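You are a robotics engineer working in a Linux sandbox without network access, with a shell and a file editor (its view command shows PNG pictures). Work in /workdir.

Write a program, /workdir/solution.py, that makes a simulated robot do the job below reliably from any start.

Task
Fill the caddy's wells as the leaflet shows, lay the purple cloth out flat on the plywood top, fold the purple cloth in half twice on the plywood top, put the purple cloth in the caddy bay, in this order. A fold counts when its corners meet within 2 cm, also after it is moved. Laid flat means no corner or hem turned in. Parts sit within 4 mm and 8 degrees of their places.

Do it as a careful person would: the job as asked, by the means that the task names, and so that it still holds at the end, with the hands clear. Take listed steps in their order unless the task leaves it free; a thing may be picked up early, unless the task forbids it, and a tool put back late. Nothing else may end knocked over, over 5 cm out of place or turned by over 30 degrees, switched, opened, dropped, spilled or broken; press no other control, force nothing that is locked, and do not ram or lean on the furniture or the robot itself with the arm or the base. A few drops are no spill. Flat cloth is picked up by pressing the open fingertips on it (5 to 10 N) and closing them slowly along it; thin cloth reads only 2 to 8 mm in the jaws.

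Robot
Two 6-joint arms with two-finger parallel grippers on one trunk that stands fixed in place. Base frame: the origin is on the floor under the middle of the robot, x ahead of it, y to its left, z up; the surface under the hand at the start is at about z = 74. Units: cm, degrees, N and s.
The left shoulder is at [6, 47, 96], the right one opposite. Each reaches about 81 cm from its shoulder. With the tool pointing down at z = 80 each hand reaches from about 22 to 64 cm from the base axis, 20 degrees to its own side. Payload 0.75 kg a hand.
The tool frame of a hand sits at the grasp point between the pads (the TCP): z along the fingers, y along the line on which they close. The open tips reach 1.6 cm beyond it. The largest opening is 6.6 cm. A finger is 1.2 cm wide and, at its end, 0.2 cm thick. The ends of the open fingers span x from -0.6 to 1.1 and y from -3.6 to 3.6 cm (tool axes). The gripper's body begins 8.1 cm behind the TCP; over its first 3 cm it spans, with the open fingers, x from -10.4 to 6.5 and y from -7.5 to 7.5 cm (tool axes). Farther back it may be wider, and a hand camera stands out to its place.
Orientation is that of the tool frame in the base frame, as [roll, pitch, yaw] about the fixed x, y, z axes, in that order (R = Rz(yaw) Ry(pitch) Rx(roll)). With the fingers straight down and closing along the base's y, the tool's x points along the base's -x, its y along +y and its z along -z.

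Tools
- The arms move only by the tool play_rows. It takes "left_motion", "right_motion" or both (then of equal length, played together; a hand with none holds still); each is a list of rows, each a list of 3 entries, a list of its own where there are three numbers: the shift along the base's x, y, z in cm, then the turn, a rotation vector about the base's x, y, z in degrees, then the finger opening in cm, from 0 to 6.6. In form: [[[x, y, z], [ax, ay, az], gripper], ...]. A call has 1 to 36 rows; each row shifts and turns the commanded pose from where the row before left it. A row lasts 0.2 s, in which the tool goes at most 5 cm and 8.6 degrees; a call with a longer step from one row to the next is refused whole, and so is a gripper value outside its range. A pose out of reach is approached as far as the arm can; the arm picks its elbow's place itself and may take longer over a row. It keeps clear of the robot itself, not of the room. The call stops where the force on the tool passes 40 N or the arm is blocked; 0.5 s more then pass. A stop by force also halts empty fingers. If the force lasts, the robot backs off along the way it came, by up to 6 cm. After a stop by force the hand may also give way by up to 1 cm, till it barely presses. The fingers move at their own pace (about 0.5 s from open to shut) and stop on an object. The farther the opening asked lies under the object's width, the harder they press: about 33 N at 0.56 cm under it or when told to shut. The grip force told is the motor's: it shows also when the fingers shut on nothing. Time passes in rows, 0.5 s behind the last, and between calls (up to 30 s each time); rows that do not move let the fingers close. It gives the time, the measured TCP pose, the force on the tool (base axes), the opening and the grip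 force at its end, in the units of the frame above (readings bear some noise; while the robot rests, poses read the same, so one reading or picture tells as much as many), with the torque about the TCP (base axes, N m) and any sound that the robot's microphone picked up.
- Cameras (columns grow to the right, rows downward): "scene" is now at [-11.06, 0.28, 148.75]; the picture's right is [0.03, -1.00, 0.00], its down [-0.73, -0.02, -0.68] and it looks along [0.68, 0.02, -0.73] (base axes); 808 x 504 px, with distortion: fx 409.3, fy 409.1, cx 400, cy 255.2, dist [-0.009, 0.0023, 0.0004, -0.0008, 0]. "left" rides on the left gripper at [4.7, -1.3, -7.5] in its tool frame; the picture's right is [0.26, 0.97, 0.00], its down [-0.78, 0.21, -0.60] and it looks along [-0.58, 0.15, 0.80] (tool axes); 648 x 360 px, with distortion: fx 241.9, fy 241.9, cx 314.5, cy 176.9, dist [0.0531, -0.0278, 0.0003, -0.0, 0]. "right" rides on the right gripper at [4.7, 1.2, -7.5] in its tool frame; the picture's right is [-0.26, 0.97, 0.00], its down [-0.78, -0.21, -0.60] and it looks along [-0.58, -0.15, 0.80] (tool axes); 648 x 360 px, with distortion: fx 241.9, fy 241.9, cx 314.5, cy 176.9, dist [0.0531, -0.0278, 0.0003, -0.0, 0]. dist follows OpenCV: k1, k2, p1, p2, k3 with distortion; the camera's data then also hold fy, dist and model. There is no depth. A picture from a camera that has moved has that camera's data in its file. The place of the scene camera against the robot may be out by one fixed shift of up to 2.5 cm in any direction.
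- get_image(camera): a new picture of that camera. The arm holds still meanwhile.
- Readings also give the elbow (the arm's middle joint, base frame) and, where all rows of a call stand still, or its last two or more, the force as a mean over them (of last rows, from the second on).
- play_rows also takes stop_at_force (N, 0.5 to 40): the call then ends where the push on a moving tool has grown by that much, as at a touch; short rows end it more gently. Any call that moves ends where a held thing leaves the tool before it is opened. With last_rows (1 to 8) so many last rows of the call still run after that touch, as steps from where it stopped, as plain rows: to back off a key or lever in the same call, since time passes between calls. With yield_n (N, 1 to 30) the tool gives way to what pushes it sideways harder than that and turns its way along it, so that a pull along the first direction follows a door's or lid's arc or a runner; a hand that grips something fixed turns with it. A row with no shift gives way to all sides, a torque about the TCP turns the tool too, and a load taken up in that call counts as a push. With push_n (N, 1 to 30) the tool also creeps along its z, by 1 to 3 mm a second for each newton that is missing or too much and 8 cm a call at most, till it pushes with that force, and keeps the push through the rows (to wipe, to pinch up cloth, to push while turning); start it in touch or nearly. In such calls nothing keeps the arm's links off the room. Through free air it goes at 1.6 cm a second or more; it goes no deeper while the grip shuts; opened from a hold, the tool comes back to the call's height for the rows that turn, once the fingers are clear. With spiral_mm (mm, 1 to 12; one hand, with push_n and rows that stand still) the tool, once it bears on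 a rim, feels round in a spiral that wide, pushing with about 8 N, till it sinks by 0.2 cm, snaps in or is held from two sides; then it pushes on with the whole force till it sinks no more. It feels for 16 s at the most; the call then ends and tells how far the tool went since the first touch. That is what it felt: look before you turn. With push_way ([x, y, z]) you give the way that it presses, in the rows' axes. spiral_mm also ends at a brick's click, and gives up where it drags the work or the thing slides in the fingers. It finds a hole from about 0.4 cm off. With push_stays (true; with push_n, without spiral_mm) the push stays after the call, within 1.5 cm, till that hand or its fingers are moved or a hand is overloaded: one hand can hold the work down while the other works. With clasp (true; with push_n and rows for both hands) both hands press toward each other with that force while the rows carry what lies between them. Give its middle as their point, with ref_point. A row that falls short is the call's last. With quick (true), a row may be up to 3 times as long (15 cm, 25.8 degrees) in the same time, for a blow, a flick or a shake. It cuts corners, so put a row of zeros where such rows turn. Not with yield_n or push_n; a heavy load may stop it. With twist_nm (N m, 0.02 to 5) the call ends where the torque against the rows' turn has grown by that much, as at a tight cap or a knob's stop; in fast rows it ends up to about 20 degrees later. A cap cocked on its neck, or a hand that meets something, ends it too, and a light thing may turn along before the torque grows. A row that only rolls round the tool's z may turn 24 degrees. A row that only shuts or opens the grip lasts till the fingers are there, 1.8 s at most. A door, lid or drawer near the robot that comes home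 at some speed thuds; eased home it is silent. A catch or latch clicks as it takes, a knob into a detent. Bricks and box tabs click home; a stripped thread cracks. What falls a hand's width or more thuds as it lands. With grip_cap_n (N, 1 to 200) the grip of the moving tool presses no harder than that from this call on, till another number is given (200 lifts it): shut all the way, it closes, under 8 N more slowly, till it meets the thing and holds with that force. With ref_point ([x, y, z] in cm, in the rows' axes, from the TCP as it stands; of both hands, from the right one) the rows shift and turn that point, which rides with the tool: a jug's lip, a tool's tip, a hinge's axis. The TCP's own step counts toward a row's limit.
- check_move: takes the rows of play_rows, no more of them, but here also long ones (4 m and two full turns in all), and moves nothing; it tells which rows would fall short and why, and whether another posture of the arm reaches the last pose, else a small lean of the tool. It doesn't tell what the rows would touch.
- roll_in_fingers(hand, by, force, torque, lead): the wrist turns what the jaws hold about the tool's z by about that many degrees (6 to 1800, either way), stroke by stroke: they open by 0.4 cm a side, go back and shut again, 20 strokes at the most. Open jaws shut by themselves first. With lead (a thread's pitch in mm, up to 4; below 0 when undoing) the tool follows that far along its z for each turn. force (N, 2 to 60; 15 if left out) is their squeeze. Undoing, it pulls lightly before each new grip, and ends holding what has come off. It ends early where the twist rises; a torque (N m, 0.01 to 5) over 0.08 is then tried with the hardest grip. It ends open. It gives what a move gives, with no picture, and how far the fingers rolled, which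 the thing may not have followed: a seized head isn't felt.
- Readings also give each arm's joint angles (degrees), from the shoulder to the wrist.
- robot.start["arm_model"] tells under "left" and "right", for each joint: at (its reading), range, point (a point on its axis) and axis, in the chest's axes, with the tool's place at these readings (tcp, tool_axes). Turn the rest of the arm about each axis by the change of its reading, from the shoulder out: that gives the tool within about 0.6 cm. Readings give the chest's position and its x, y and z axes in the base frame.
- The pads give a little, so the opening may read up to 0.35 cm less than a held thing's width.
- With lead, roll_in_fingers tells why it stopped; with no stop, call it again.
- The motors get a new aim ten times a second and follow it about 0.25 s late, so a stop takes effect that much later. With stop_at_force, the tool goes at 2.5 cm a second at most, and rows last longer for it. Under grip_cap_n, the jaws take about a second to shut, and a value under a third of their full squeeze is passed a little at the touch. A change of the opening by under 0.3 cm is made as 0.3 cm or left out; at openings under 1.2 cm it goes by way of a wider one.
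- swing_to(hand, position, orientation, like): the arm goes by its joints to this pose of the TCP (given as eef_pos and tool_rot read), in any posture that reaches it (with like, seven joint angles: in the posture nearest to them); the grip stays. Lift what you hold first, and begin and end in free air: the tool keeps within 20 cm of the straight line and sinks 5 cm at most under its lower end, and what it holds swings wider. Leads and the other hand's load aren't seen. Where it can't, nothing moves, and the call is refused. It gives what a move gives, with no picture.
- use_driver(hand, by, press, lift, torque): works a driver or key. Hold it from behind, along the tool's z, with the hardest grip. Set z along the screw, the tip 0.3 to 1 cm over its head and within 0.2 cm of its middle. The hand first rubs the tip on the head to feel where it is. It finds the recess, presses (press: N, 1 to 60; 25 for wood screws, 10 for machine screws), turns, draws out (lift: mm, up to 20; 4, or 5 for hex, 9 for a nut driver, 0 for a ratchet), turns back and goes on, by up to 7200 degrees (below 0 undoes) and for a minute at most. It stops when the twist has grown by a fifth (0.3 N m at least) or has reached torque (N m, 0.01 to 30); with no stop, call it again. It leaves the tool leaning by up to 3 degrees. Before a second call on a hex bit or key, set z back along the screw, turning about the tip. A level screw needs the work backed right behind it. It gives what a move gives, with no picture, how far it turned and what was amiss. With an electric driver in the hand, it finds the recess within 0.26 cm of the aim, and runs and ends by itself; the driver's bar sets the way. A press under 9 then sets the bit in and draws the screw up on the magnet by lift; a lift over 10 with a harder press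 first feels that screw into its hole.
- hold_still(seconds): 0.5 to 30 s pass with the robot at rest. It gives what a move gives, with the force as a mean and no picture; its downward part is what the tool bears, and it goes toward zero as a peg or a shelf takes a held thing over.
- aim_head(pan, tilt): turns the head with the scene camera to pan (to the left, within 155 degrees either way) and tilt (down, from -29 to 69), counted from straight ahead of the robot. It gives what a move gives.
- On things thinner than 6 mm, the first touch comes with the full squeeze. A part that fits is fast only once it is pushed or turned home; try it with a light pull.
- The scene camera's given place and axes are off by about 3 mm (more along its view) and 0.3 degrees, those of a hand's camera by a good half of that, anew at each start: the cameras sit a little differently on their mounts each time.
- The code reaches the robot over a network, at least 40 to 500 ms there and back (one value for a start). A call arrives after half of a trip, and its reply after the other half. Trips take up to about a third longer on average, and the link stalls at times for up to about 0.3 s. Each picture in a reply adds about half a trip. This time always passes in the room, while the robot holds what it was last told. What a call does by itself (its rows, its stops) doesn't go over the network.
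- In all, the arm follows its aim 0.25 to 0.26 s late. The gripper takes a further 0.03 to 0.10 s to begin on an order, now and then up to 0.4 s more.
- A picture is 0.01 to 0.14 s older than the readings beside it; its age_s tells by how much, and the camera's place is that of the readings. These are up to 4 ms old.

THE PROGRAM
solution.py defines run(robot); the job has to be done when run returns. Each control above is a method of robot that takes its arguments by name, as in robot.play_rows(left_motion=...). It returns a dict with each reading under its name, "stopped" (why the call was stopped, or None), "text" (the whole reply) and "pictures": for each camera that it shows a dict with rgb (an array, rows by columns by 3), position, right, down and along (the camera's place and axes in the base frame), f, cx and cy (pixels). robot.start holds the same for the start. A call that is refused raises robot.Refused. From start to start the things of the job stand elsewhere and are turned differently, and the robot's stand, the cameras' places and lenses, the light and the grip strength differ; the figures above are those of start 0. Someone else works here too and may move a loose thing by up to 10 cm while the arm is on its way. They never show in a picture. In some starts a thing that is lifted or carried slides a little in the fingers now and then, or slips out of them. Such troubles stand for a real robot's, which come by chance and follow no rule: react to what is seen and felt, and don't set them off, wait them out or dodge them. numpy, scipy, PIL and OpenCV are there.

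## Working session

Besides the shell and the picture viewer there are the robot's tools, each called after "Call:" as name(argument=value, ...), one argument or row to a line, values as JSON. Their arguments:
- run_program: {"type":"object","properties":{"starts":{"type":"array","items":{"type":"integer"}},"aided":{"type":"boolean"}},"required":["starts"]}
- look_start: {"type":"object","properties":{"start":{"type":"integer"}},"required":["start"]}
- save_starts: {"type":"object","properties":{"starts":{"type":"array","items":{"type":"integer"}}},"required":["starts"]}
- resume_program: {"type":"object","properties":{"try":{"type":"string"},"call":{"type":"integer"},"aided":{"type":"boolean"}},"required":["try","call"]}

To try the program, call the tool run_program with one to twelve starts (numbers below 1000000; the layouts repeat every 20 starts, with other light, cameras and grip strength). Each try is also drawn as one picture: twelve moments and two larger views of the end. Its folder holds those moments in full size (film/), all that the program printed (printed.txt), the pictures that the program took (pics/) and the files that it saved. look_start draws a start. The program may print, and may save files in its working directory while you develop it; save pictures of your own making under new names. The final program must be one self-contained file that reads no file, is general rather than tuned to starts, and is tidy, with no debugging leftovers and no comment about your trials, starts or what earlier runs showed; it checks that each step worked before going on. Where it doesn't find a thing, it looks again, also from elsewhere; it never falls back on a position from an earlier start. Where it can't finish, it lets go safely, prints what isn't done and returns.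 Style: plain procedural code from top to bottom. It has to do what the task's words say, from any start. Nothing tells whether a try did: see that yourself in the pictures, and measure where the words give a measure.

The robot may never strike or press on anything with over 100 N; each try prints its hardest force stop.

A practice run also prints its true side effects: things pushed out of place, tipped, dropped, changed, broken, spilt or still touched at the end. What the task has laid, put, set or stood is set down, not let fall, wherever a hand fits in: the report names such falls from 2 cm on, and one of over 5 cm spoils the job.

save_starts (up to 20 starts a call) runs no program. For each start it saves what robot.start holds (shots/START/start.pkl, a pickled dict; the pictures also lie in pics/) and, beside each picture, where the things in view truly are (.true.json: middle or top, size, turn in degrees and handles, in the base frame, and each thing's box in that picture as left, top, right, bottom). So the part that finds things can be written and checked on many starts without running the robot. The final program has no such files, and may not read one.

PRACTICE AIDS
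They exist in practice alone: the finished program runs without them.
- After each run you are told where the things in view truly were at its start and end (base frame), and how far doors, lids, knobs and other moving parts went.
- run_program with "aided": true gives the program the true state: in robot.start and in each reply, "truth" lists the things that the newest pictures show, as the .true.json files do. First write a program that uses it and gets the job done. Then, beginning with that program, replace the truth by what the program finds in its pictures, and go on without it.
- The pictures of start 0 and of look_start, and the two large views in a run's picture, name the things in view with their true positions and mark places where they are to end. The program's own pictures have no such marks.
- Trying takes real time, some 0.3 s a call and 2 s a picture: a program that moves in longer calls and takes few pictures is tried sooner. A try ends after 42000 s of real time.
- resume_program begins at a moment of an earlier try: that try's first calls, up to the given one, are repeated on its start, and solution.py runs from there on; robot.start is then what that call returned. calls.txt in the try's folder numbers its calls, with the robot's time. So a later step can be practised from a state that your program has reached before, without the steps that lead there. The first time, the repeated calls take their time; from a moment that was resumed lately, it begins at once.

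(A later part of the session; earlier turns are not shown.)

View /workdir/tmp/a.png

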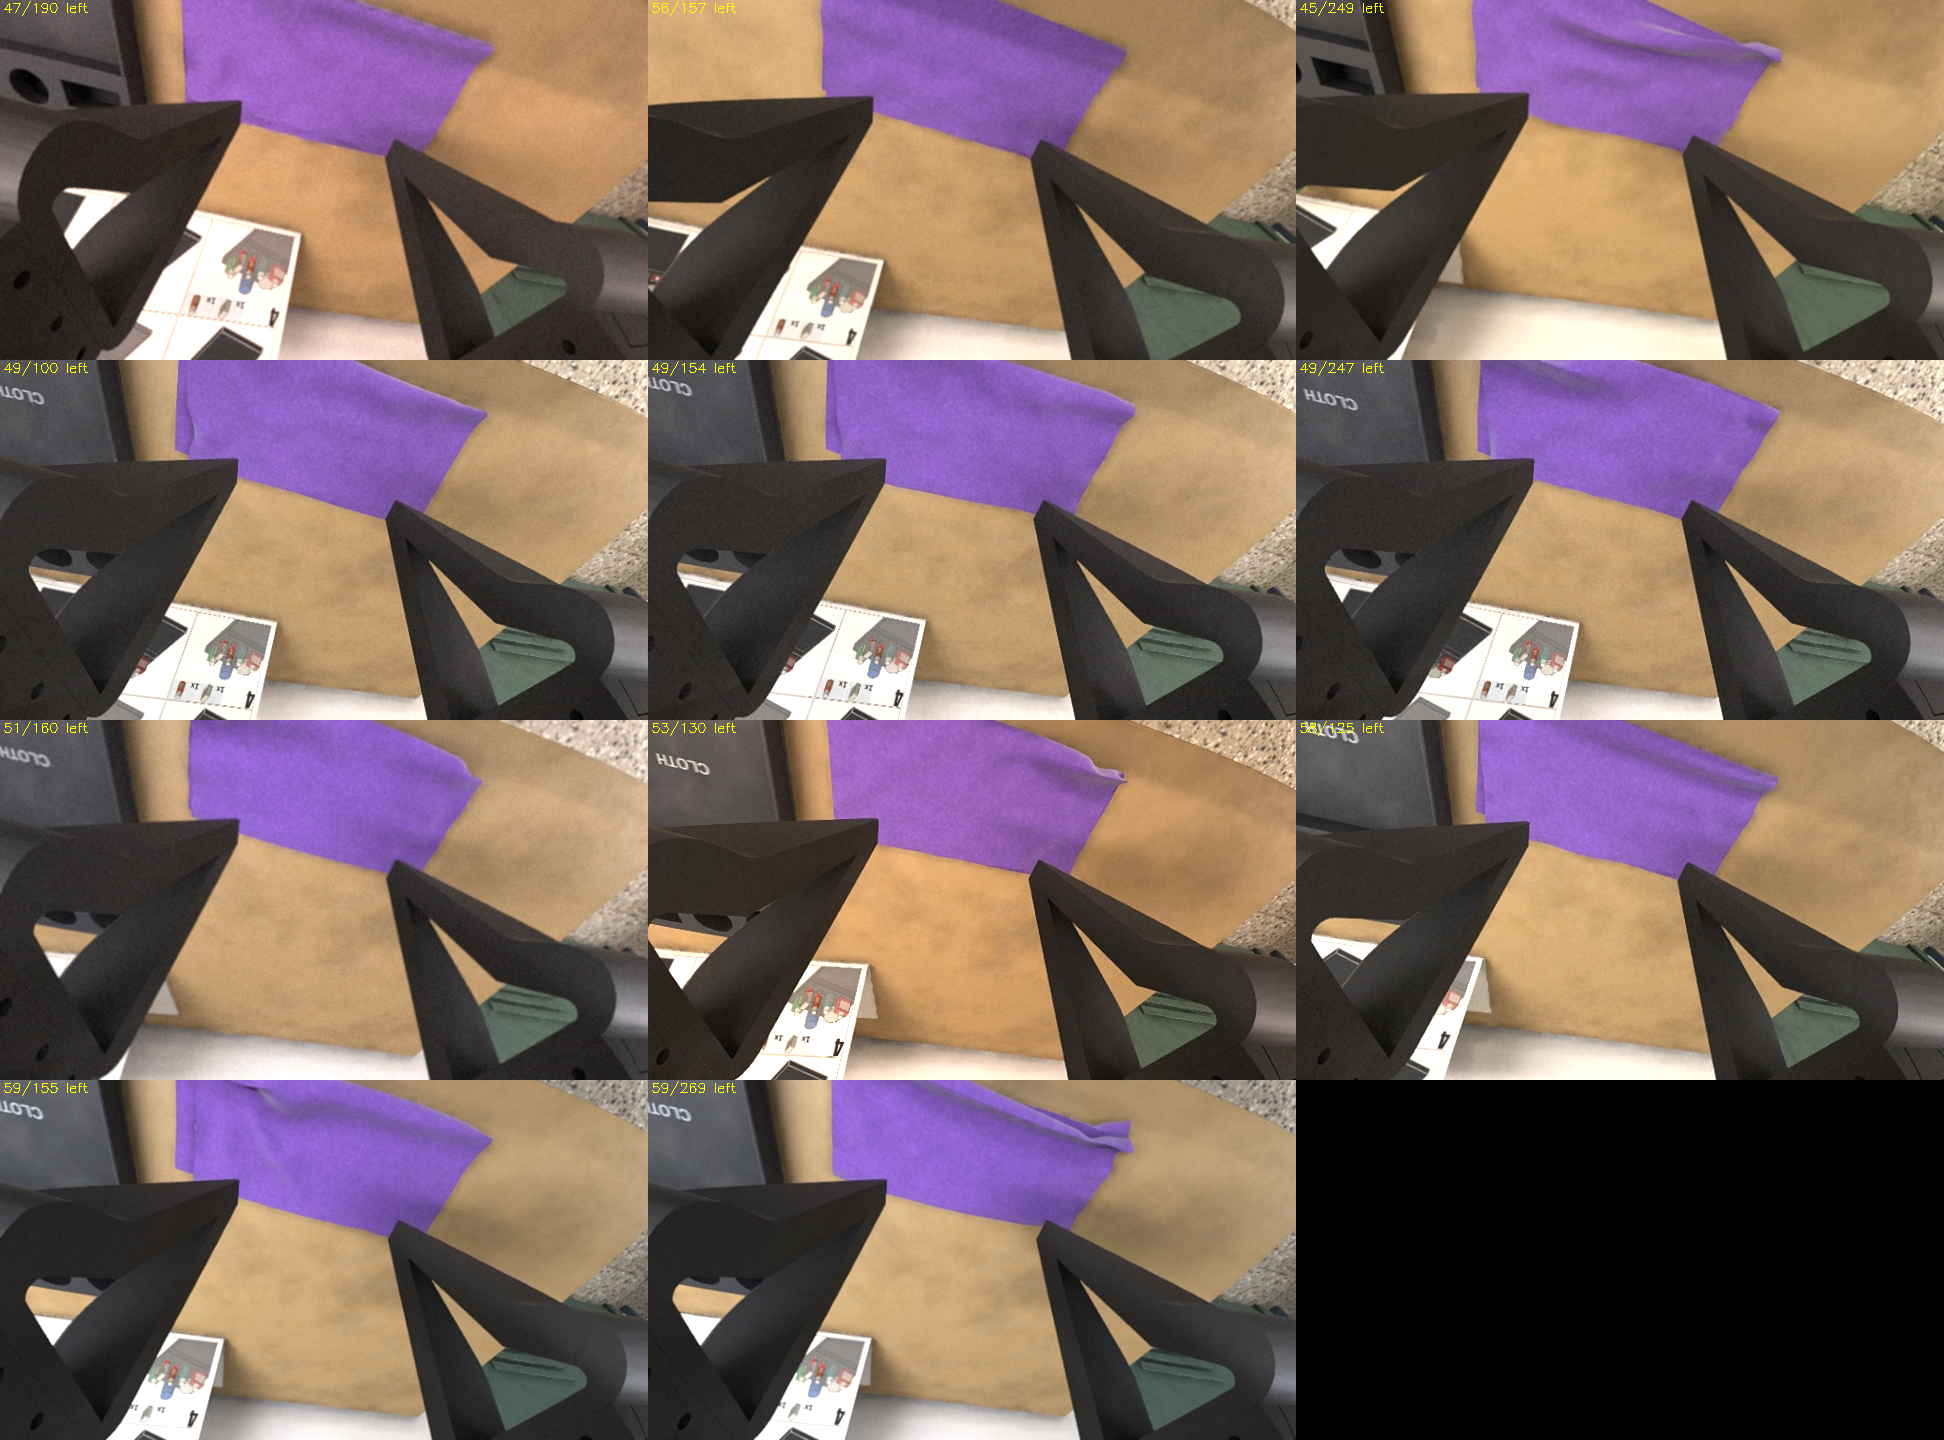

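```bash
cd /workdir && cat kv.py; for s in 42 43 54 45; do echo == $s; grep -h "SEE\|\] lack\|\] lay \|\] comb\|\] tuck\|\] place" runs/031_start$s/log.txt | python3 -c "
import sys,re,ast
for l in sys.stdin:
    h,r=l.split('] ',1);rec,t=h[1:].split()[:2]
    if r.startswith('SEE'):
        p=r.split();c=ast.literal_eval(re.search(r'\[\[.*\]\]',r).group(0));sd=r.split('sides ')[1].strip()
        print('\n',rec,t,'sh',p[1],'idle',p[3],'open',p[5],'z',[round(x[2]-74.1,1) for x in c],sd,end=' ')
    elif r.startswith('lack'): print('LACK',*r.split()[1:3],end=' ')
    elif r.startswith('place'): print('PLACE',*r.split()[1:],end=' ')
    else: print(r.split()[0].upper(),end=' ')
"; done
```

```text
# kv.py cols size RUNDIR[:a-b]... : every look of lay_flat with the move that followed and true corners
from t36 import *
import re,ast
def looks(d):
    job,R=mkjob2(d);L=open('runs/'+d+'/log.txt').read().split('\n');out=[]
    sh=None
    for k,l in enumerate(L):
        m=re.match(r'\[(\d+) (\d+) \d+\] (SEE|FOLD1|FOLD2|BAY)',l)
        if not m: continue
        i=int(m[1]);r=R[i];plan=None;tip=None
        for l2 in L[k+1:]:
            if ' SEE ' in l2: break
            if ' plan ' in l2: plan=eval(l2[l2.index('[['):])
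            if ' gathered ' in l2 and tip is None: tip=eval(l2[l2.index('[('):])[0][0]
        out.append((i,r,plan,tip))
    return job,R,out
def mkjob2(d):
    R=recs('runs/'+d,False)
    r=[r for r in R if r['name']=='get_image' and 'scene' in r['reply']['pictures']][0]
    for p in R[0]['reply']['pictures'].values(): getrgb(p)
    rob=types.SimpleNamespace(start=R[0]['reply'],aim_head=lambda **k:R[0]['reply'],get_image=lambda camera:(getrgb(r['reply']['pictures']['scene']),r['reply'])[1])
    job=new_job(rob);assert find_caddy(job);job['seated']=set(PARTS)
    T={t['name']:t for x in R[:6] for t in x['reply'].get('truth',[])}
    job['shift']=job['caddy']['pos']-at_height(T['care kit caddy']['centre'],74) if 'care kit caddy' in T else job['caddy']['pos']-at_height(np.add(T['caddy bay']['top'][:2],[6.4,0]),74) if 'caddy bay' in T else np.zeros(3)
    return job,R
def ktile(job,r,plan,tip,label,size,half=23):
    cam=moved(camera_of(getrgb(r['reply']['pictures']['scene'])),job['scene_error']);o=outline_of(cam,74.2)
    c=(o.max(0)+o.min(0))/2;cell=2*half/size
    im=top_view(cam,cam['rgb'],(c[0]-half,c[0]+half-cell/2),(c[1]-half,c[1]+half-cell/2),74.3,cell)[0][::-1,::-1].copy()
    m=purple_mask(cam)>0;g=np.percentile(cam['rgb'][m].mean(1),90)
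    im=np.clip(im*(150/g),0,255).astype(np.uint8)
    px=lambda p:(int(round(size-1-(p[1]-c[1]+half)/cell)),int(round(size-1-(p[0]-c[0]+half)/cell)));pc=lambda z:px((z.real,z.imag))
    t=cloth_of(r)
    if t:
        for j,p in enumerate(np.array(t['own_corners'])+job['shift']): cv2.putText(im,'ABCD'[j],tuple(np.add(px(p),(-3,4)).tolist()),0,.35,(0,200,0) if p[2]<74.35 else (255,0,0),1)
    if plan:
        cl=cloth_model(job,o,False);cv2.polylines(im,[np.array([px(p) for p in box_corners(*cl['square'],(30,30))])],True,(0,160,160),1)
        e=plan[0];cv2.circle(im,pc(e[0]),3,(255,0,0),1);cv2.line(im,pc(e[0]),pc(e[1]),(255,0,0),1)
    if tip: cv2.circle(im,px(tip),4,(255,255,0),1)
    cv2.putText(im,'%s %.2f'%(label,t['lies_open'] if t else 0),(3,12),0,.42,(0,0,0),1)
    return im
if __name__=='__main__':
    cols,size=int(sys.argv[1]),int(sys.argv[2]);out=[]
    for a in sys.argv[3:]:
        d,*s=a.split(':');job,R,L=looks(d)
        if s: x,y=s[0].split('-');L=L[int(x):int(y)]
        out+=[ktile(job,r,p,t,'%s/%d'%(d.split('start')[1],i),size) for i,r,p,t in L]
    grid(out,cols)
== 42

 32 62 sh 0.21 idle 0 open 0.23 z [0.0, 0.0, 3.3, 0.0] [15.7, 9.3, 3.7, 18.8] LAY 
 41 89 sh 0.41 idle 0 open 0.37 z [0.0, 0.0, 0.0, 0.0] [21.1, 8.2, 13.1, 18.0] LAY 
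 50 112 sh 0.48 idle 0 open 0.44 z [0.0, 0.0, 0.0, 0.0] [21.6, 11.1, 20.5, 10.6] LAY 
 59 138 sh 0.54 idle 0 open 0.53 z [0.0, 0.0, 0.0, 0.0] [24.8, 10.8, 17.5, 18.7] LACK 73.95 16.05 
 65 155 sh 0.63 idle 0 open 0.65 z [0.0, 0.0, 0.0, 0.0] [23.0, 11.4, 18.2, 17.9] LACK 80.2 10.52 
 71 171 sh 0.75 idle 1 open 0.77 z [0.0, 0.0, 0.0, 0.0] [28.5, 23.4, 18.9, 22.5] LACK 64.04 7.38 
 77 188 sh 0.75 idle 0 open 0.77 z [0.0, 0.0, 0.0, 0.0] [28.7, 23.4, 22.2, 19.6] LACK 35.39 7.42 
 83 202 sh 0.77 idle 0 open 0.77 z [0.0, 0.0, 0.0, 0.0] [28.5, 23.0, 20.4, 19.7] LACK 60.76 7.24 
 89 219 sh 0.86 idle 1 open 0.86 z [0.0, 0.0, 0.0, 0.0] [29.4, 22.3, 22.6, 22.8] LACK 19.69 4.68 
 95 234 sh 0.86 idle 0 open 0.87 z [0.0, 0.4, 0.0, 0.0] [28.6, 22.6, 28.3, 21.4] LACK 18.97 5.13 
 101 250 sh 0.88 idle 1 open 0.9 z [0.0, 0.1, 0.0, 0.0] [29.2, 22.4, 28.3, 23.8] LACK 31.52 4.1 TUCK 
 107 264 sh 0.86 idle -1 open 0.87 z [0.0, 0.5, 0.0, 0.0] [27.9, 21.3, 28.5, 21.9] TUCK 
 121 294 sh 0.97 idle 2 open 0.98 z [0.0, 0.2, 0.0, 0.7] [28.8, 28.9, 28.1, 29.4] LACK 2.55 1.76 
 127 310 sh 0.98 idle 0 open 0.99 z [0.0, 0.2, 0.0, 0.7] [28.9, 29.2, 28.3, 29.4] LACK 2.38 1.48 TUCK 
 133 324 sh 0.98 idle -1 open 1.0 z [0.0, 0.5, 0.0, 0.7] [29.4, 29.1, 28.1, 29.3] TUCK 
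 139 340 sh 0.97 idle -1 open 1.0 z [0.0, 0.4, 0.0, 0.6] [29.3, 29.1, 28.3, 29.5] TUCK 
 145 355 sh 0.96 idle -1 open 0.97 z [0.0, 0.2, 0.6, 0.7] [29.0, 28.8, 27.8, 29.1] TUCK 
 151 367 sh 0.98 idle -1 open 0.99 z [0.0, 0.1, 0.3, 0.7] [29.2, 29.0, 27.7, 29.4] TUCK 
 165 398 sh 0.99 idle 1 open 1.0 z [0.0, 0.6, 0.4, 0.7] [29.5, 29.3, 29.0, 29.4] LACK 0.0 0.0 PLACE [9.49, 13.26] 42.0 237.91 32.76 
 171 414 sh 0.96 idle 0 open 1.0 z [0.0, 0.6, 0.3, 0.7] [29.1, 29.3, 29.0, 29.3] LACK 0.0 0.0 PLACE [1.23, 1.61] 13.0 253.0 32.76 
 177 426 sh 0.99 idle 0 open 1.0 z [0.0, 0.2, 0.3, 0.7] [29.2, 29.2, 28.3, 29.4] LACK 0.0 0.0 PLACE [3.38, 3.48] 6.0 226.39 32.76 
 183 441 sh 0.97 idle 0 open 0.99 z [0.0, 0.6, 0.4, 0.7] [29.3, 29.3, 28.8, 29.2] LACK 0.0 0.0 PLACE [0.71, 0.51] 2.0 46.01 32.76 
 189 453 sh 0.97 idle 0 open 1.0 z [0.0, 0.2, 0.4, 0.7] [29.0, 29.1, 28.5, 29.3] LACK 0.0 0.0 PLACE [0.57, 1.94] 1.0 226.52 32.76 
 195 468 sh 0.96 idle 0 open 1.0 z [0.0, 0.6, 0.4, 0.6] [29.4, 29.3, 28.7, 29.3] LACK 0.0 0.0 PLACE [0.31, 0.38] 1.0 42.08 32.76 
 201 481 sh 0.99 idle 0 open 1.0 z [0.0, 0.8, 0.4, 0.7] [29.3, 29.2, 29.2, 29.3] LACK 0.0 0.0 PLACE [1.39, 1.44] 1.0 224.85 32.76 
 207 496 sh 0.97 idle 0 open 1.0 z [0.0, 0.8, 0.4, 0.7] [29.3, 29.1, 29.0, 29.3] LACK 0.0 0.0 PLACE [0.58, 0.32] 1.0 42.56 32.76 
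 213 508 sh 1.0 idle 0 open 1.0 z [0.0, 0.8, 0.4, 0.6] [29.4, 29.1, 29.2, 29.3] LACK 0.0 0.0 PLACE [1.81, 1.64] 2.0 225.17 32.76 
 219 524 sh 0.97 idle 0 open 1.0 z [0.0, 0.8, 0.4, 0.7] [29.3, 29.2, 29.0, 29.4] LACK 0.0 0.0 PLACE [0.62, 0.39] 1.0 44.8 32.76 
 225 536 sh 0.98 idle 0 open 1.0 z [0.0, 0.8, 0.4, 0.7] [29.1, 29.2, 29.1, 29.3] LACK 0.0 0.0 PLACE [0.99, 1.81] -1.0 98.95 32.76 
 231 551 sh 0.96 idle 0 open 1.0 z [0.0, 0.8, 0.4, 0.7] [29.4, 29.2, 29.0, 29.3] LACK 0.0 0.0 PLACE [0.33, 0.27] 1.0 42.03 32.76 
 237 563 sh 0.98 idle 0 open 1.0 z [0.0, 0.8, 0.4, 0.7] [29.2, 29.2, 29.2, 29.3] LACK 0.0 0.0 PLACE [0.87, 2.78] 1.0 225.38 32.76 
 243 578 sh 0.96 idle 0 open 1.0 z [0.0, 0.8, 0.4, 0.6] [29.3, 29.1, 29.0, 29.3] LACK 0.0 0.0 PLACE [0.37, 0.49] 1.0 45.53 32.76 
 249 590 sh 1.0 idle 0 open 1.0 z [0.0, 0.8, 0.4, 0.7] [29.3, 29.2, 29.2, 29.4] LACK 0.0 0.0 PLACE [1.65, 1.81] 0.0 224.5 32.76 
 255 605 sh 0.97 idle 0 open 1.0 z [0.0, 0.8, 0.4, 0.7] [29.4, 29.1, 29.1, 29.3] LACK 0.0 0.0 PLACE [0.77, 0.49] 1.0 44.21 32.76 
 261 616 sh 0.98 idle 0 open 1.0 z [0.0, 0.8, 0.4, 0.7] [29.2, 29.1, 29.1, 29.3] LACK 0.0 0.0 PLACE [1.08, 2.29] 1.0 224.94 32.76 
 267 631 sh 0.97 idle 0 open 1.0 z [0.0, 0.8, 0.4, 0.6] [29.4, 29.2, 29.0, 29.3] LACK 0.0 0.0 PLACE [0.77, 0.49] 1.0 44.22 32.76 == 43

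 32 56 sh 0.19 idle 0 open 0.2 z [0.0, 0.0, 3.4, 0.0] [15.7, 9.9, 10.4, 16.9] LAY 
 41 86 sh 0.36 idle 0 open 0.34 z [0.0, 0.0, 0.0, 0.0] [20.2, 12.6, 18.2, 14.1] LAY 
 50 111 sh 0.36 idle 0 open 0.42 z [0.0, 0.0, 0.0, 0.0] [8.2, 23.4, 28.7, 11.4] LAY 
 59 137 sh 0.41 idle 0 open 0.41 z [0.7, 1.0, 0.0, 0.8] [18.8, 8.0, 22.3, 5.8] LACK 93.22 19.8 
 65 153 sh 0.47 idle 0 open 0.49 z [1.7, 1.0, 0.2, 0.6] [20.4, 7.8, 20.8, 11.9] LACK 62.64 14.28 
 71 168 sh 0.55 idle 0 open 0.58 z [0.7, 1.0, 0.1, 0.5] [26.5, 5.2, 28.4, 12.1] LACK 51.28 16.16 
 77 184 sh 0.56 idle 0 open 0.58 z [1.3, 1.0, 0.1, 0.5] [26.1, 5.2, 28.0, 10.7] LACK 73.62 14.43 
 83 199 sh 0.65 idle 1 open 0.68 z [0.3, 1.0, 0.1, 0.4] [26.6, 11.0, 28.5, 12.1] LACK 63.35 10.46 
 89 214 sh 0.61 idle 2 open 0.63 z [0.7, 1.0, 0.1, 0.6] [25.0, 10.8, 24.4, 11.8] LACK 41.37 9.9 
 95 229 sh 0.63 idle 0 open 0.65 z [0.4, 1.0, 0.1, 0.4] [25.6, 11.2, 25.4, 11.8] LACK 77.41 11.46 
 101 244 sh 0.63 idle 1 open 0.65 z [0.5, 1.0, 0.1, 0.6] [25.1, 11.0, 24.9, 11.8] LACK 37.82 9.64 
 107 258 sh 0.64 idle 2 open 0.69 z [0.4, 1.0, 0.1, 0.4] [26.6, 11.0, 28.0, 11.6] LACK 33.08 10.7 
 113 273 sh 0.62 idle 0 open 0.65 z [0.6, 1.0, 0.1, 0.2] [24.7, 10.9, 24.6, 11.4] LACK 78.11 10.84 
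 119 288 sh 0.64 idle 1 open 0.68 z [0.4, 1.0, 0.1, 0.3] [25.5, 11.2, 28.5, 16.7] LACK 36.31 10.32 
 125 303 sh 0.66 idle 2 open 0.68 z [0.5, 1.0, 0.1, 0.1] [26.8, 11.0, 27.7, 11.4] LACK 58.57 10.13 
 131 317 sh 0.66 idle 3 open 0.7 z [0.4, 1.0, 0.1, 0.0] [26.6, 11.4, 28.5, 11.8] LACK 58.32 10.26 
 137 332 sh 0.58 idle 4 open 0.66 z [0.7, 1.0, 0.1, 0.1] [25.3, 11.0, 24.7, 11.7] LAY 
 146 353 sh 0.42 idle 0 open 0.47 z [0.9, 0.0, 1.0, 0.4] [22.0, 19.0, 24.3, 21.5] LACK 77.88 20.61 
 152 368 sh 0.41 idle 0 open 0.45 z [1.1, 0.0, 0.0, 0.1] [21.7, 18.8, 23.4, 21.0] LACK 61.89 20.65 
 158 382 sh 0.48 idle 0 open 0.52 z [0.5, 0.0, 0.6, 0.4] [21.6, 23.1, 23.4, 20.3] LACK 50.79 20.94 
 164 397 sh 0.51 idle 0 open 0.54 z [0.1, 0.0, 0.7, 0.1] [21.3, 21.4, 24.3, 18.8] LACK 47.7 19.18 
 170 412 sh 0.92 idle 0 open 0.95 z [0.0, 0.0, 0.8, 0.0] [23.8, 25.4, 25.3, 23.0] LACK 10.78 6.01 
 176 426 sh 0.93 idle 0 open 0.95 z [0.0, 0.0, 0.6, 0.0] [24.2, 25.1, 25.2, 23.1] LACK 9.5 5.55 
 182 439 sh 0.93 idle 1 open 0.95 z [0.0, 0.0, 0.8, 0.0] [24.0, 25.2, 25.3, 23.1] LACK 9.51 5.79 TUCK 
 188 450 sh 0.92 idle -1 open 0.95 z [0.0, 0.0, 0.7, 0.0] [23.7, 25.3, 25.1, 23.3] TUCK 
 194 464 sh 0.89 idle -1 open 0.92 z [0.0, 0.0, 0.4, 0.1] [23.1, 25.3, 24.8, 22.7] TUCK 
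 200 478 sh 0.88 idle -1 open 0.91 z [0.1, 0.0, 0.4, 0.0] [23.3, 25.3, 23.7, 22.9] TUCK 
 206 489 sh 0.82 idle -1 open 0.84 z [0.0, 0.0, 0.2, 0.1] [22.6, 24.9, 25.1, 21.7] TUCK 
 220 516 sh 0.94 idle 2 open 0.97 z [0.0, 0.0, 0.4, 0.0] [28.7, 25.0, 24.6, 29.1] LACK 6.32 4.33 
 226 530 sh 0.94 idle 0 open 0.97 z [0.0, 0.0, 0.4, 0.0] [29.2, 25.1, 24.6, 29.2] LACK 4.84 3.89 
 232 542 sh 0.95 idle 0 open 0.97 z [0.0, 0.0, 0.4, 0.0] [29.2, 25.1, 24.8, 29.3] LACK 4.52 3.59 TUCK 
 238 556 sh 0.95 idle -1 open 0.97 z [0.0, 0.0, 0.4, 0.0] [29.0, 24.7, 25.0, 29.3] TUCK 
 244 570 sh 0.92 idle -1 open 0.94 z [0.0, 0.0, 0.2, 0.0] [28.9, 24.2, 25.0, 29.3] TUCK 
 250 583 sh 0.92 idle -1 open 0.94 z [0.0, 0.0, 0.2, 0.0] [28.8, 24.9, 24.8, 28.8] TUCK 
 256 596 sh 0.93 idle -1 open 0.94 z [0.0, 0.0, 0.4, 0.0] [29.0, 23.7, 25.1, 29.5] TUCK 
 262 608 sh 0.93 idle -1 open 0.95 z [0.0, 0.0, 0.4, 0.0] [29.4, 25.0, 24.6, 28.7] TUCK 
 276 635 sh 0.97 idle 1 open 1.0 z [0.0, 0.7, 0.6, 0.0] [29.5, 28.8, 29.5, 29.5] LACK 0.0 0.0 PLACE [14.93, 18.52] 39.0 236.85 13.38 == 54

 32 57 sh 0.25 idle 0 open 0.26 z [0.0, 0.0, 0.0, 0.3] [18.8, 9.7, 11.0, 20.4] LAY 
 41 80 sh 0.31 idle 0 open 0.35 z [0.0, 0.5, 0.0, 0.3] [25.6, 13.8, 15.6, 23.2] LAY 
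 53 112 sh 0.44 idle 0 open 0.43 z [0.0, 0.0, 0.2, 0.2] [26.5, 4.7, 19.5, 13.7] LAY 
 62 138 sh 0.52 idle 0 open 0.51 z [1.9, 0.6, 1.0, 0.0] [20.4, 21.8, 19.4, 12.4] LACK 90.06 16.48 
 68 154 sh 0.7 idle 0 open 0.66 z [-4.5, 0.6, 0.2, 0.0] [20.2, 25.8, 21.9, 8.7] LACK 74.88 10.59 
 74 171 sh 0.82 idle 0 open 0.84 z [0.0, 0.9, 0.3, 0.1] [24.1, 27.4, 29.1, 18.0] LACK 23.41 9.69 
 80 188 sh 0.88 idle 0 open 0.9 z [0.0, 0.9, 0.3, 0.1] [26.6, 28.9, 28.9, 18.6] LACK 12.54 8.36 
 86 202 sh 0.87 idle 0 open 0.9 z [0.0, 0.9, 0.3, 0.1] [26.7, 28.8, 29.1, 18.9] LACK 14.68 7.99 
 92 219 sh 0.89 idle 1 open 0.9 z [-0.2, 0.9, 0.3, 0.1] [26.7, 28.9, 29.1, 18.8] LACK 12.92 7.9 
 98 233 sh 0.87 idle 2 open 0.9 z [0.0, 0.9, 0.3, 0.1] [26.8, 28.7, 29.0, 18.9] LACK 14.5 7.74 
 104 249 sh 0.89 idle 3 open 0.91 z [0.0, 0.9, 0.3, 0.1] [26.8, 29.2, 29.4, 18.9] LACK 11.03 8.04 
 110 264 sh 0.88 idle 0 open 0.91 z [0.0, 0.9, 0.3, 0.1] [26.9, 29.0, 29.2, 19.1] LACK 11.9 7.8 
 116 280 sh 0.89 idle 1 open 0.92 z [0.0, 0.9, 0.3, 0.1] [26.8, 29.1, 29.3, 19.0] LACK 10.97 8.06 
 122 294 sh 0.88 idle 2 open 0.9 z [0.0, 0.9, 0.3, 0.1] [26.6, 29.0, 29.2, 19.0] LACK 13.11 7.65 
 128 309 sh 0.9 idle 3 open 0.91 z [0.0, 0.9, 0.3, 0.1] [26.7, 29.2, 29.3, 19.2] LACK 10.61 7.86 
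 134 323 sh 0.88 idle 4 open 0.91 z [0.0, 0.9, 0.3, 0.1] [26.7, 29.0, 29.2, 19.3] LACK 13.01 7.94 
 140 340 sh 0.9 idle 5 open 0.91 z [0.0, 0.9, 0.3, 0.1] [26.5, 29.0, 29.3, 19.2] LACK 10.8 8.08 
 146 354 sh 0.89 idle 6 open 0.91 z [0.0, 0.9, 0.3, 0.0] [26.3, 29.0, 29.3, 19.4] LACK 14.13 8.06 
 152 369 sh 0.89 idle 7 open 0.91 z [0.0, 0.9, 0.3, 0.0] [26.5, 29.2, 29.2, 19.3] LAY 
 161 391 sh 0.38 idle 0 open 0.38 z [1.0, 1.1, 0.3, 0.1] [22.2, 24.0, 13.5, 17.0] LACK 56.53 22.87 
 167 406 sh 0.45 idle 0 open 0.47 z [1.2, 0.4, 0.4, 0.0] [27.3, 23.9, 16.0, 22.3] LACK 53.38 18.73 
 173 421 sh 0.55 idle 1 open 0.55 z [-9.7, 0.2, 0.3, 0.0] [27.2, 20.2, 15.2, 29.0] LACK 47.07 18.72 
 179 437 sh 0.6 idle 0 open 0.61 z [-4.4, 0.1, 0.4, 0.0] [26.6, 23.0, 12.5, 23.2] LACK 39.42 17.26 
 185 453 sh 0.93 idle 0 open 0.96 z [0.0, 0.3, 0.3, 0.0] [29.2, 26.1, 25.2, 29.1] LACK 7.93 5.77 
 191 469 sh 0.94 idle 0 open 0.96 z [0.0, 0.0, 0.3, 0.0] [28.9, 26.4, 25.7, 29.0] LACK 7.4 5.09 
 197 483 sh 0.97 idle 1 open 0.99 z [0.0, 1.6, 0.3, 0.0] [29.1, 27.4, 27.2, 29.1] LACK 2.68 2.29 
 203 496 sh 0.97 idle 0 open 0.99 z [0.0, 1.6, 0.3, 0.0] [29.1, 27.5, 26.9, 29.0] LACK 1.54 2.38 
 209 512 sh 0.98 idle 0 open 1.0 z [0.0, 1.6, 0.3, 0.0] [29.0, 27.6, 27.5, 28.9] LACK 2.8 2.21 
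 215 526 sh 0.97 idle 1 open 1.0 z [0.0, 1.6, 0.3, 0.0] [29.3, 27.4, 27.3, 29.4] LACK 1.51 2.27 COMB 
 227 541 sh 0.98 idle 2 open 1.0 z [0.0, 1.6, 0.3, 0.0] [29.1, 27.6, 27.4, 29.2] LACK 2.78 1.95 TUCK 
 233 554 sh 0.94 idle -1 open 0.96 z [1.9, 1.6, 0.3, 0.0] [27.5, 26.4, 27.0, 29.1] TUCK 
 239 569 sh 0.96 idle -1 open 0.98 z [0.8, 1.6, 0.4, 0.0] [29.0, 27.1, 26.8, 29.2] TUCK 
 245 582 sh 0.95 idle -1 open 0.97 z [0.0, 1.6, 0.4, 0.0] [29.3, 27.3, 27.0, 28.7] TUCK 
 251 595 sh 0.94 idle -1 open 0.96 z [0.0, 1.6, 0.7, 0.0] [29.1, 27.1, 26.7, 29.1] TUCK 
 265 624 sh 0.98 idle 3 open 1.0 z [0.1, 1.7, 0.4, 0.0] [29.3, 27.6, 27.4, 29.4] LACK 1.23 1.51 
 271 639 sh 0.98 idle 0 open 0.99 z [0.0, 1.7, 0.3, 0.0] [29.3, 27.6, 27.3, 29.0] LACK 1.2 1.43 COMB == 45

 30 55 sh 0.21 idle 0 open 0.21 z [0.0, 0.0, 3.4, 0.0] [15.6, 9.6, 8.9, 19.8] LAY 
 39 81 sh 0.27 idle 0 open 0.28 z [0.0, 0.0, 1.3, 0.0] [24.1, 8.7, 10.2, 15.8] LAY 
 48 106 sh 0.4 idle 0 open 0.38 z [0.1, 1.2, 0.3, 0.4] [21.5, 17.3, 13.5, 12.9] LAY 
 57 129 sh 0.42 idle 0 open 0.38 z [0.0, 0.0, 0.0, 1.0] [19.4, 9.3, 21.0, 6.1] LACK 72.92 20.12 
 63 145 sh 0.62 idle 0 open 0.61 z [0.0, 0.1, 0.0, 0.4] [22.5, 11.6, 20.0, 8.6] LACK 38.48 12.75 
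 69 159 sh 0.69 idle 0 open 0.69 z [0.0, 0.1, 0.0, 0.0] [23.2, 11.9, 28.9, 14.5] LACK 55.31 8.8 
 75 174 sh 0.65 idle 1 open 0.7 z [0.0, 0.1, 0.0, 0.0] [22.9, 11.8, 29.6, 14.8] LACK 57.37 9.83 
 81 190 sh 0.72 idle 2 open 0.7 z [0.0, 0.1, 0.0, 0.0] [23.0, 11.6, 29.1, 15.1] LACK 51.78 8.55 
 87 206 sh 0.69 idle 3 open 0.71 z [0.0, 0.1, 0.0, 0.4] [23.2, 12.2, 29.6, 17.0] LACK 57.01 8.86 
 93 221 sh 0.69 idle 4 open 0.7 z [0.0, 0.1, 0.0, 0.1] [22.4, 11.4, 27.5, 16.5] LAY 
 102 242 sh 0.57 idle 0 open 0.55 z [1.0, 0.0, 0.5, 0.0] [21.7, 24.9, 23.7, 25.2] LACK 42.91 18.64 
 108 258 sh 0.88 idle 0 open 0.95 z [0.2, 0.0, 0.5, 0.2] [23.4, 25.9, 24.1, 23.8] LACK 21.38 5.99 
 114 272 sh 0.94 idle 0 open 0.95 z [0.2, 0.0, 0.6, 0.3] [23.4, 25.5, 25.5, 23.4] LACK 9.3 5.04 
 120 287 sh 0.94 idle 0 open 0.95 z [0.2, 0.0, 0.6, 0.2] [23.6, 25.7, 25.3, 23.6] LACK 9.11 4.72 
 126 300 sh 0.95 idle 1 open 0.96 z [0.2, 0.0, 0.5, 0.1] [23.5, 27.1, 25.5, 23.8] LACK 7.86 4.49 
 132 316 sh 0.95 idle 0 open 0.96 z [0.2, 0.0, 0.5, 0.1] [23.6, 27.1, 25.6, 23.8] LACK 7.77 4.47 
 138 329 sh 0.95 idle 1 open 0.95 z [0.2, 0.0, 0.5, 0.1] [23.5, 27.2, 25.4, 23.8] LACK 8.88 4.52 TUCK 
 144 342 sh 0.95 idle -1 open 0.96 z [0.2, 0.0, 0.5, 0.1] [23.5, 27.1, 25.5, 23.9] TUCK 
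 150 354 sh 0.94 idle -1 open 0.95 z [0.1, 0.0, 0.5, 0.1] [22.7, 27.1, 25.5, 24.2] TUCK 
 164 381 sh 0.96 idle 2 open 0.98 z [0.2, 0.0, 0.5, 0.0] [29.2, 26.3, 25.4, 29.2] LACK 3.41 3.41 
 170 397 sh 0.95 idle 0 open 0.98 z [0.2, 0.0, 0.5, 0.0] [29.2, 25.9, 25.4, 29.3] LACK 5.01 3.44 TUCK 
 176 411 sh 0.97 idle -1 open 0.99 z [0.2, 0.0, 0.5, 0.0] [29.4, 26.8, 25.4, 29.4] TUCK 
 182 424 sh 0.95 idle -1 open 0.97 z [0.2, 0.0, 0.5, 0.0] [29.4, 26.8, 25.0, 28.8] TUCK 
 188 439 sh 0.93 idle -1 open 0.95 z [0.2, 0.0, 0.7, 0.0] [29.0, 25.8, 24.7, 28.8] TUCK 
 194 451 sh 0.97 idle -1 open 0.98 z [0.2, 0.0, 0.5, 0.0] [29.4, 25.7, 25.4, 29.1] TUCK 
 208 478 sh 0.98 idle 1 open 1.0 z [0.2, 0.0, 0.5, 0.0] [29.5, 29.6, 29.4, 29.2] LACK 0.0 0.0 PLACE [14.98, 15.97] -43.0 235.29 15.12 
 214 494 sh 0.97 idle 0 open 1.0 z [0.2, 0.0, 0.5, 0.1] [29.4, 29.5, 29.5, 29.1] LACK 0.0 0.0 PLACE [5.31, 3.68] 13.0 230.34 15.12 
 220 508 sh 0.94 idle 0 open 1.0 z [0.2, 0.0, 0.5, 0.0] [29.4, 29.6, 29.4, 29.1] LACK 0.0 0.0 PLACE [2.75, 0.43] 6.0 27.94 15.12 
 226 519 sh 0.94 idle 0 open 1.0 z [0.2, 0.0, 0.5, 0.0] [29.1, 29.3, 29.4, 29.2] LACK 0.0 0.0 PLACE [2.96, 3.5] 1.0 22.3 15.12 COMB 
```

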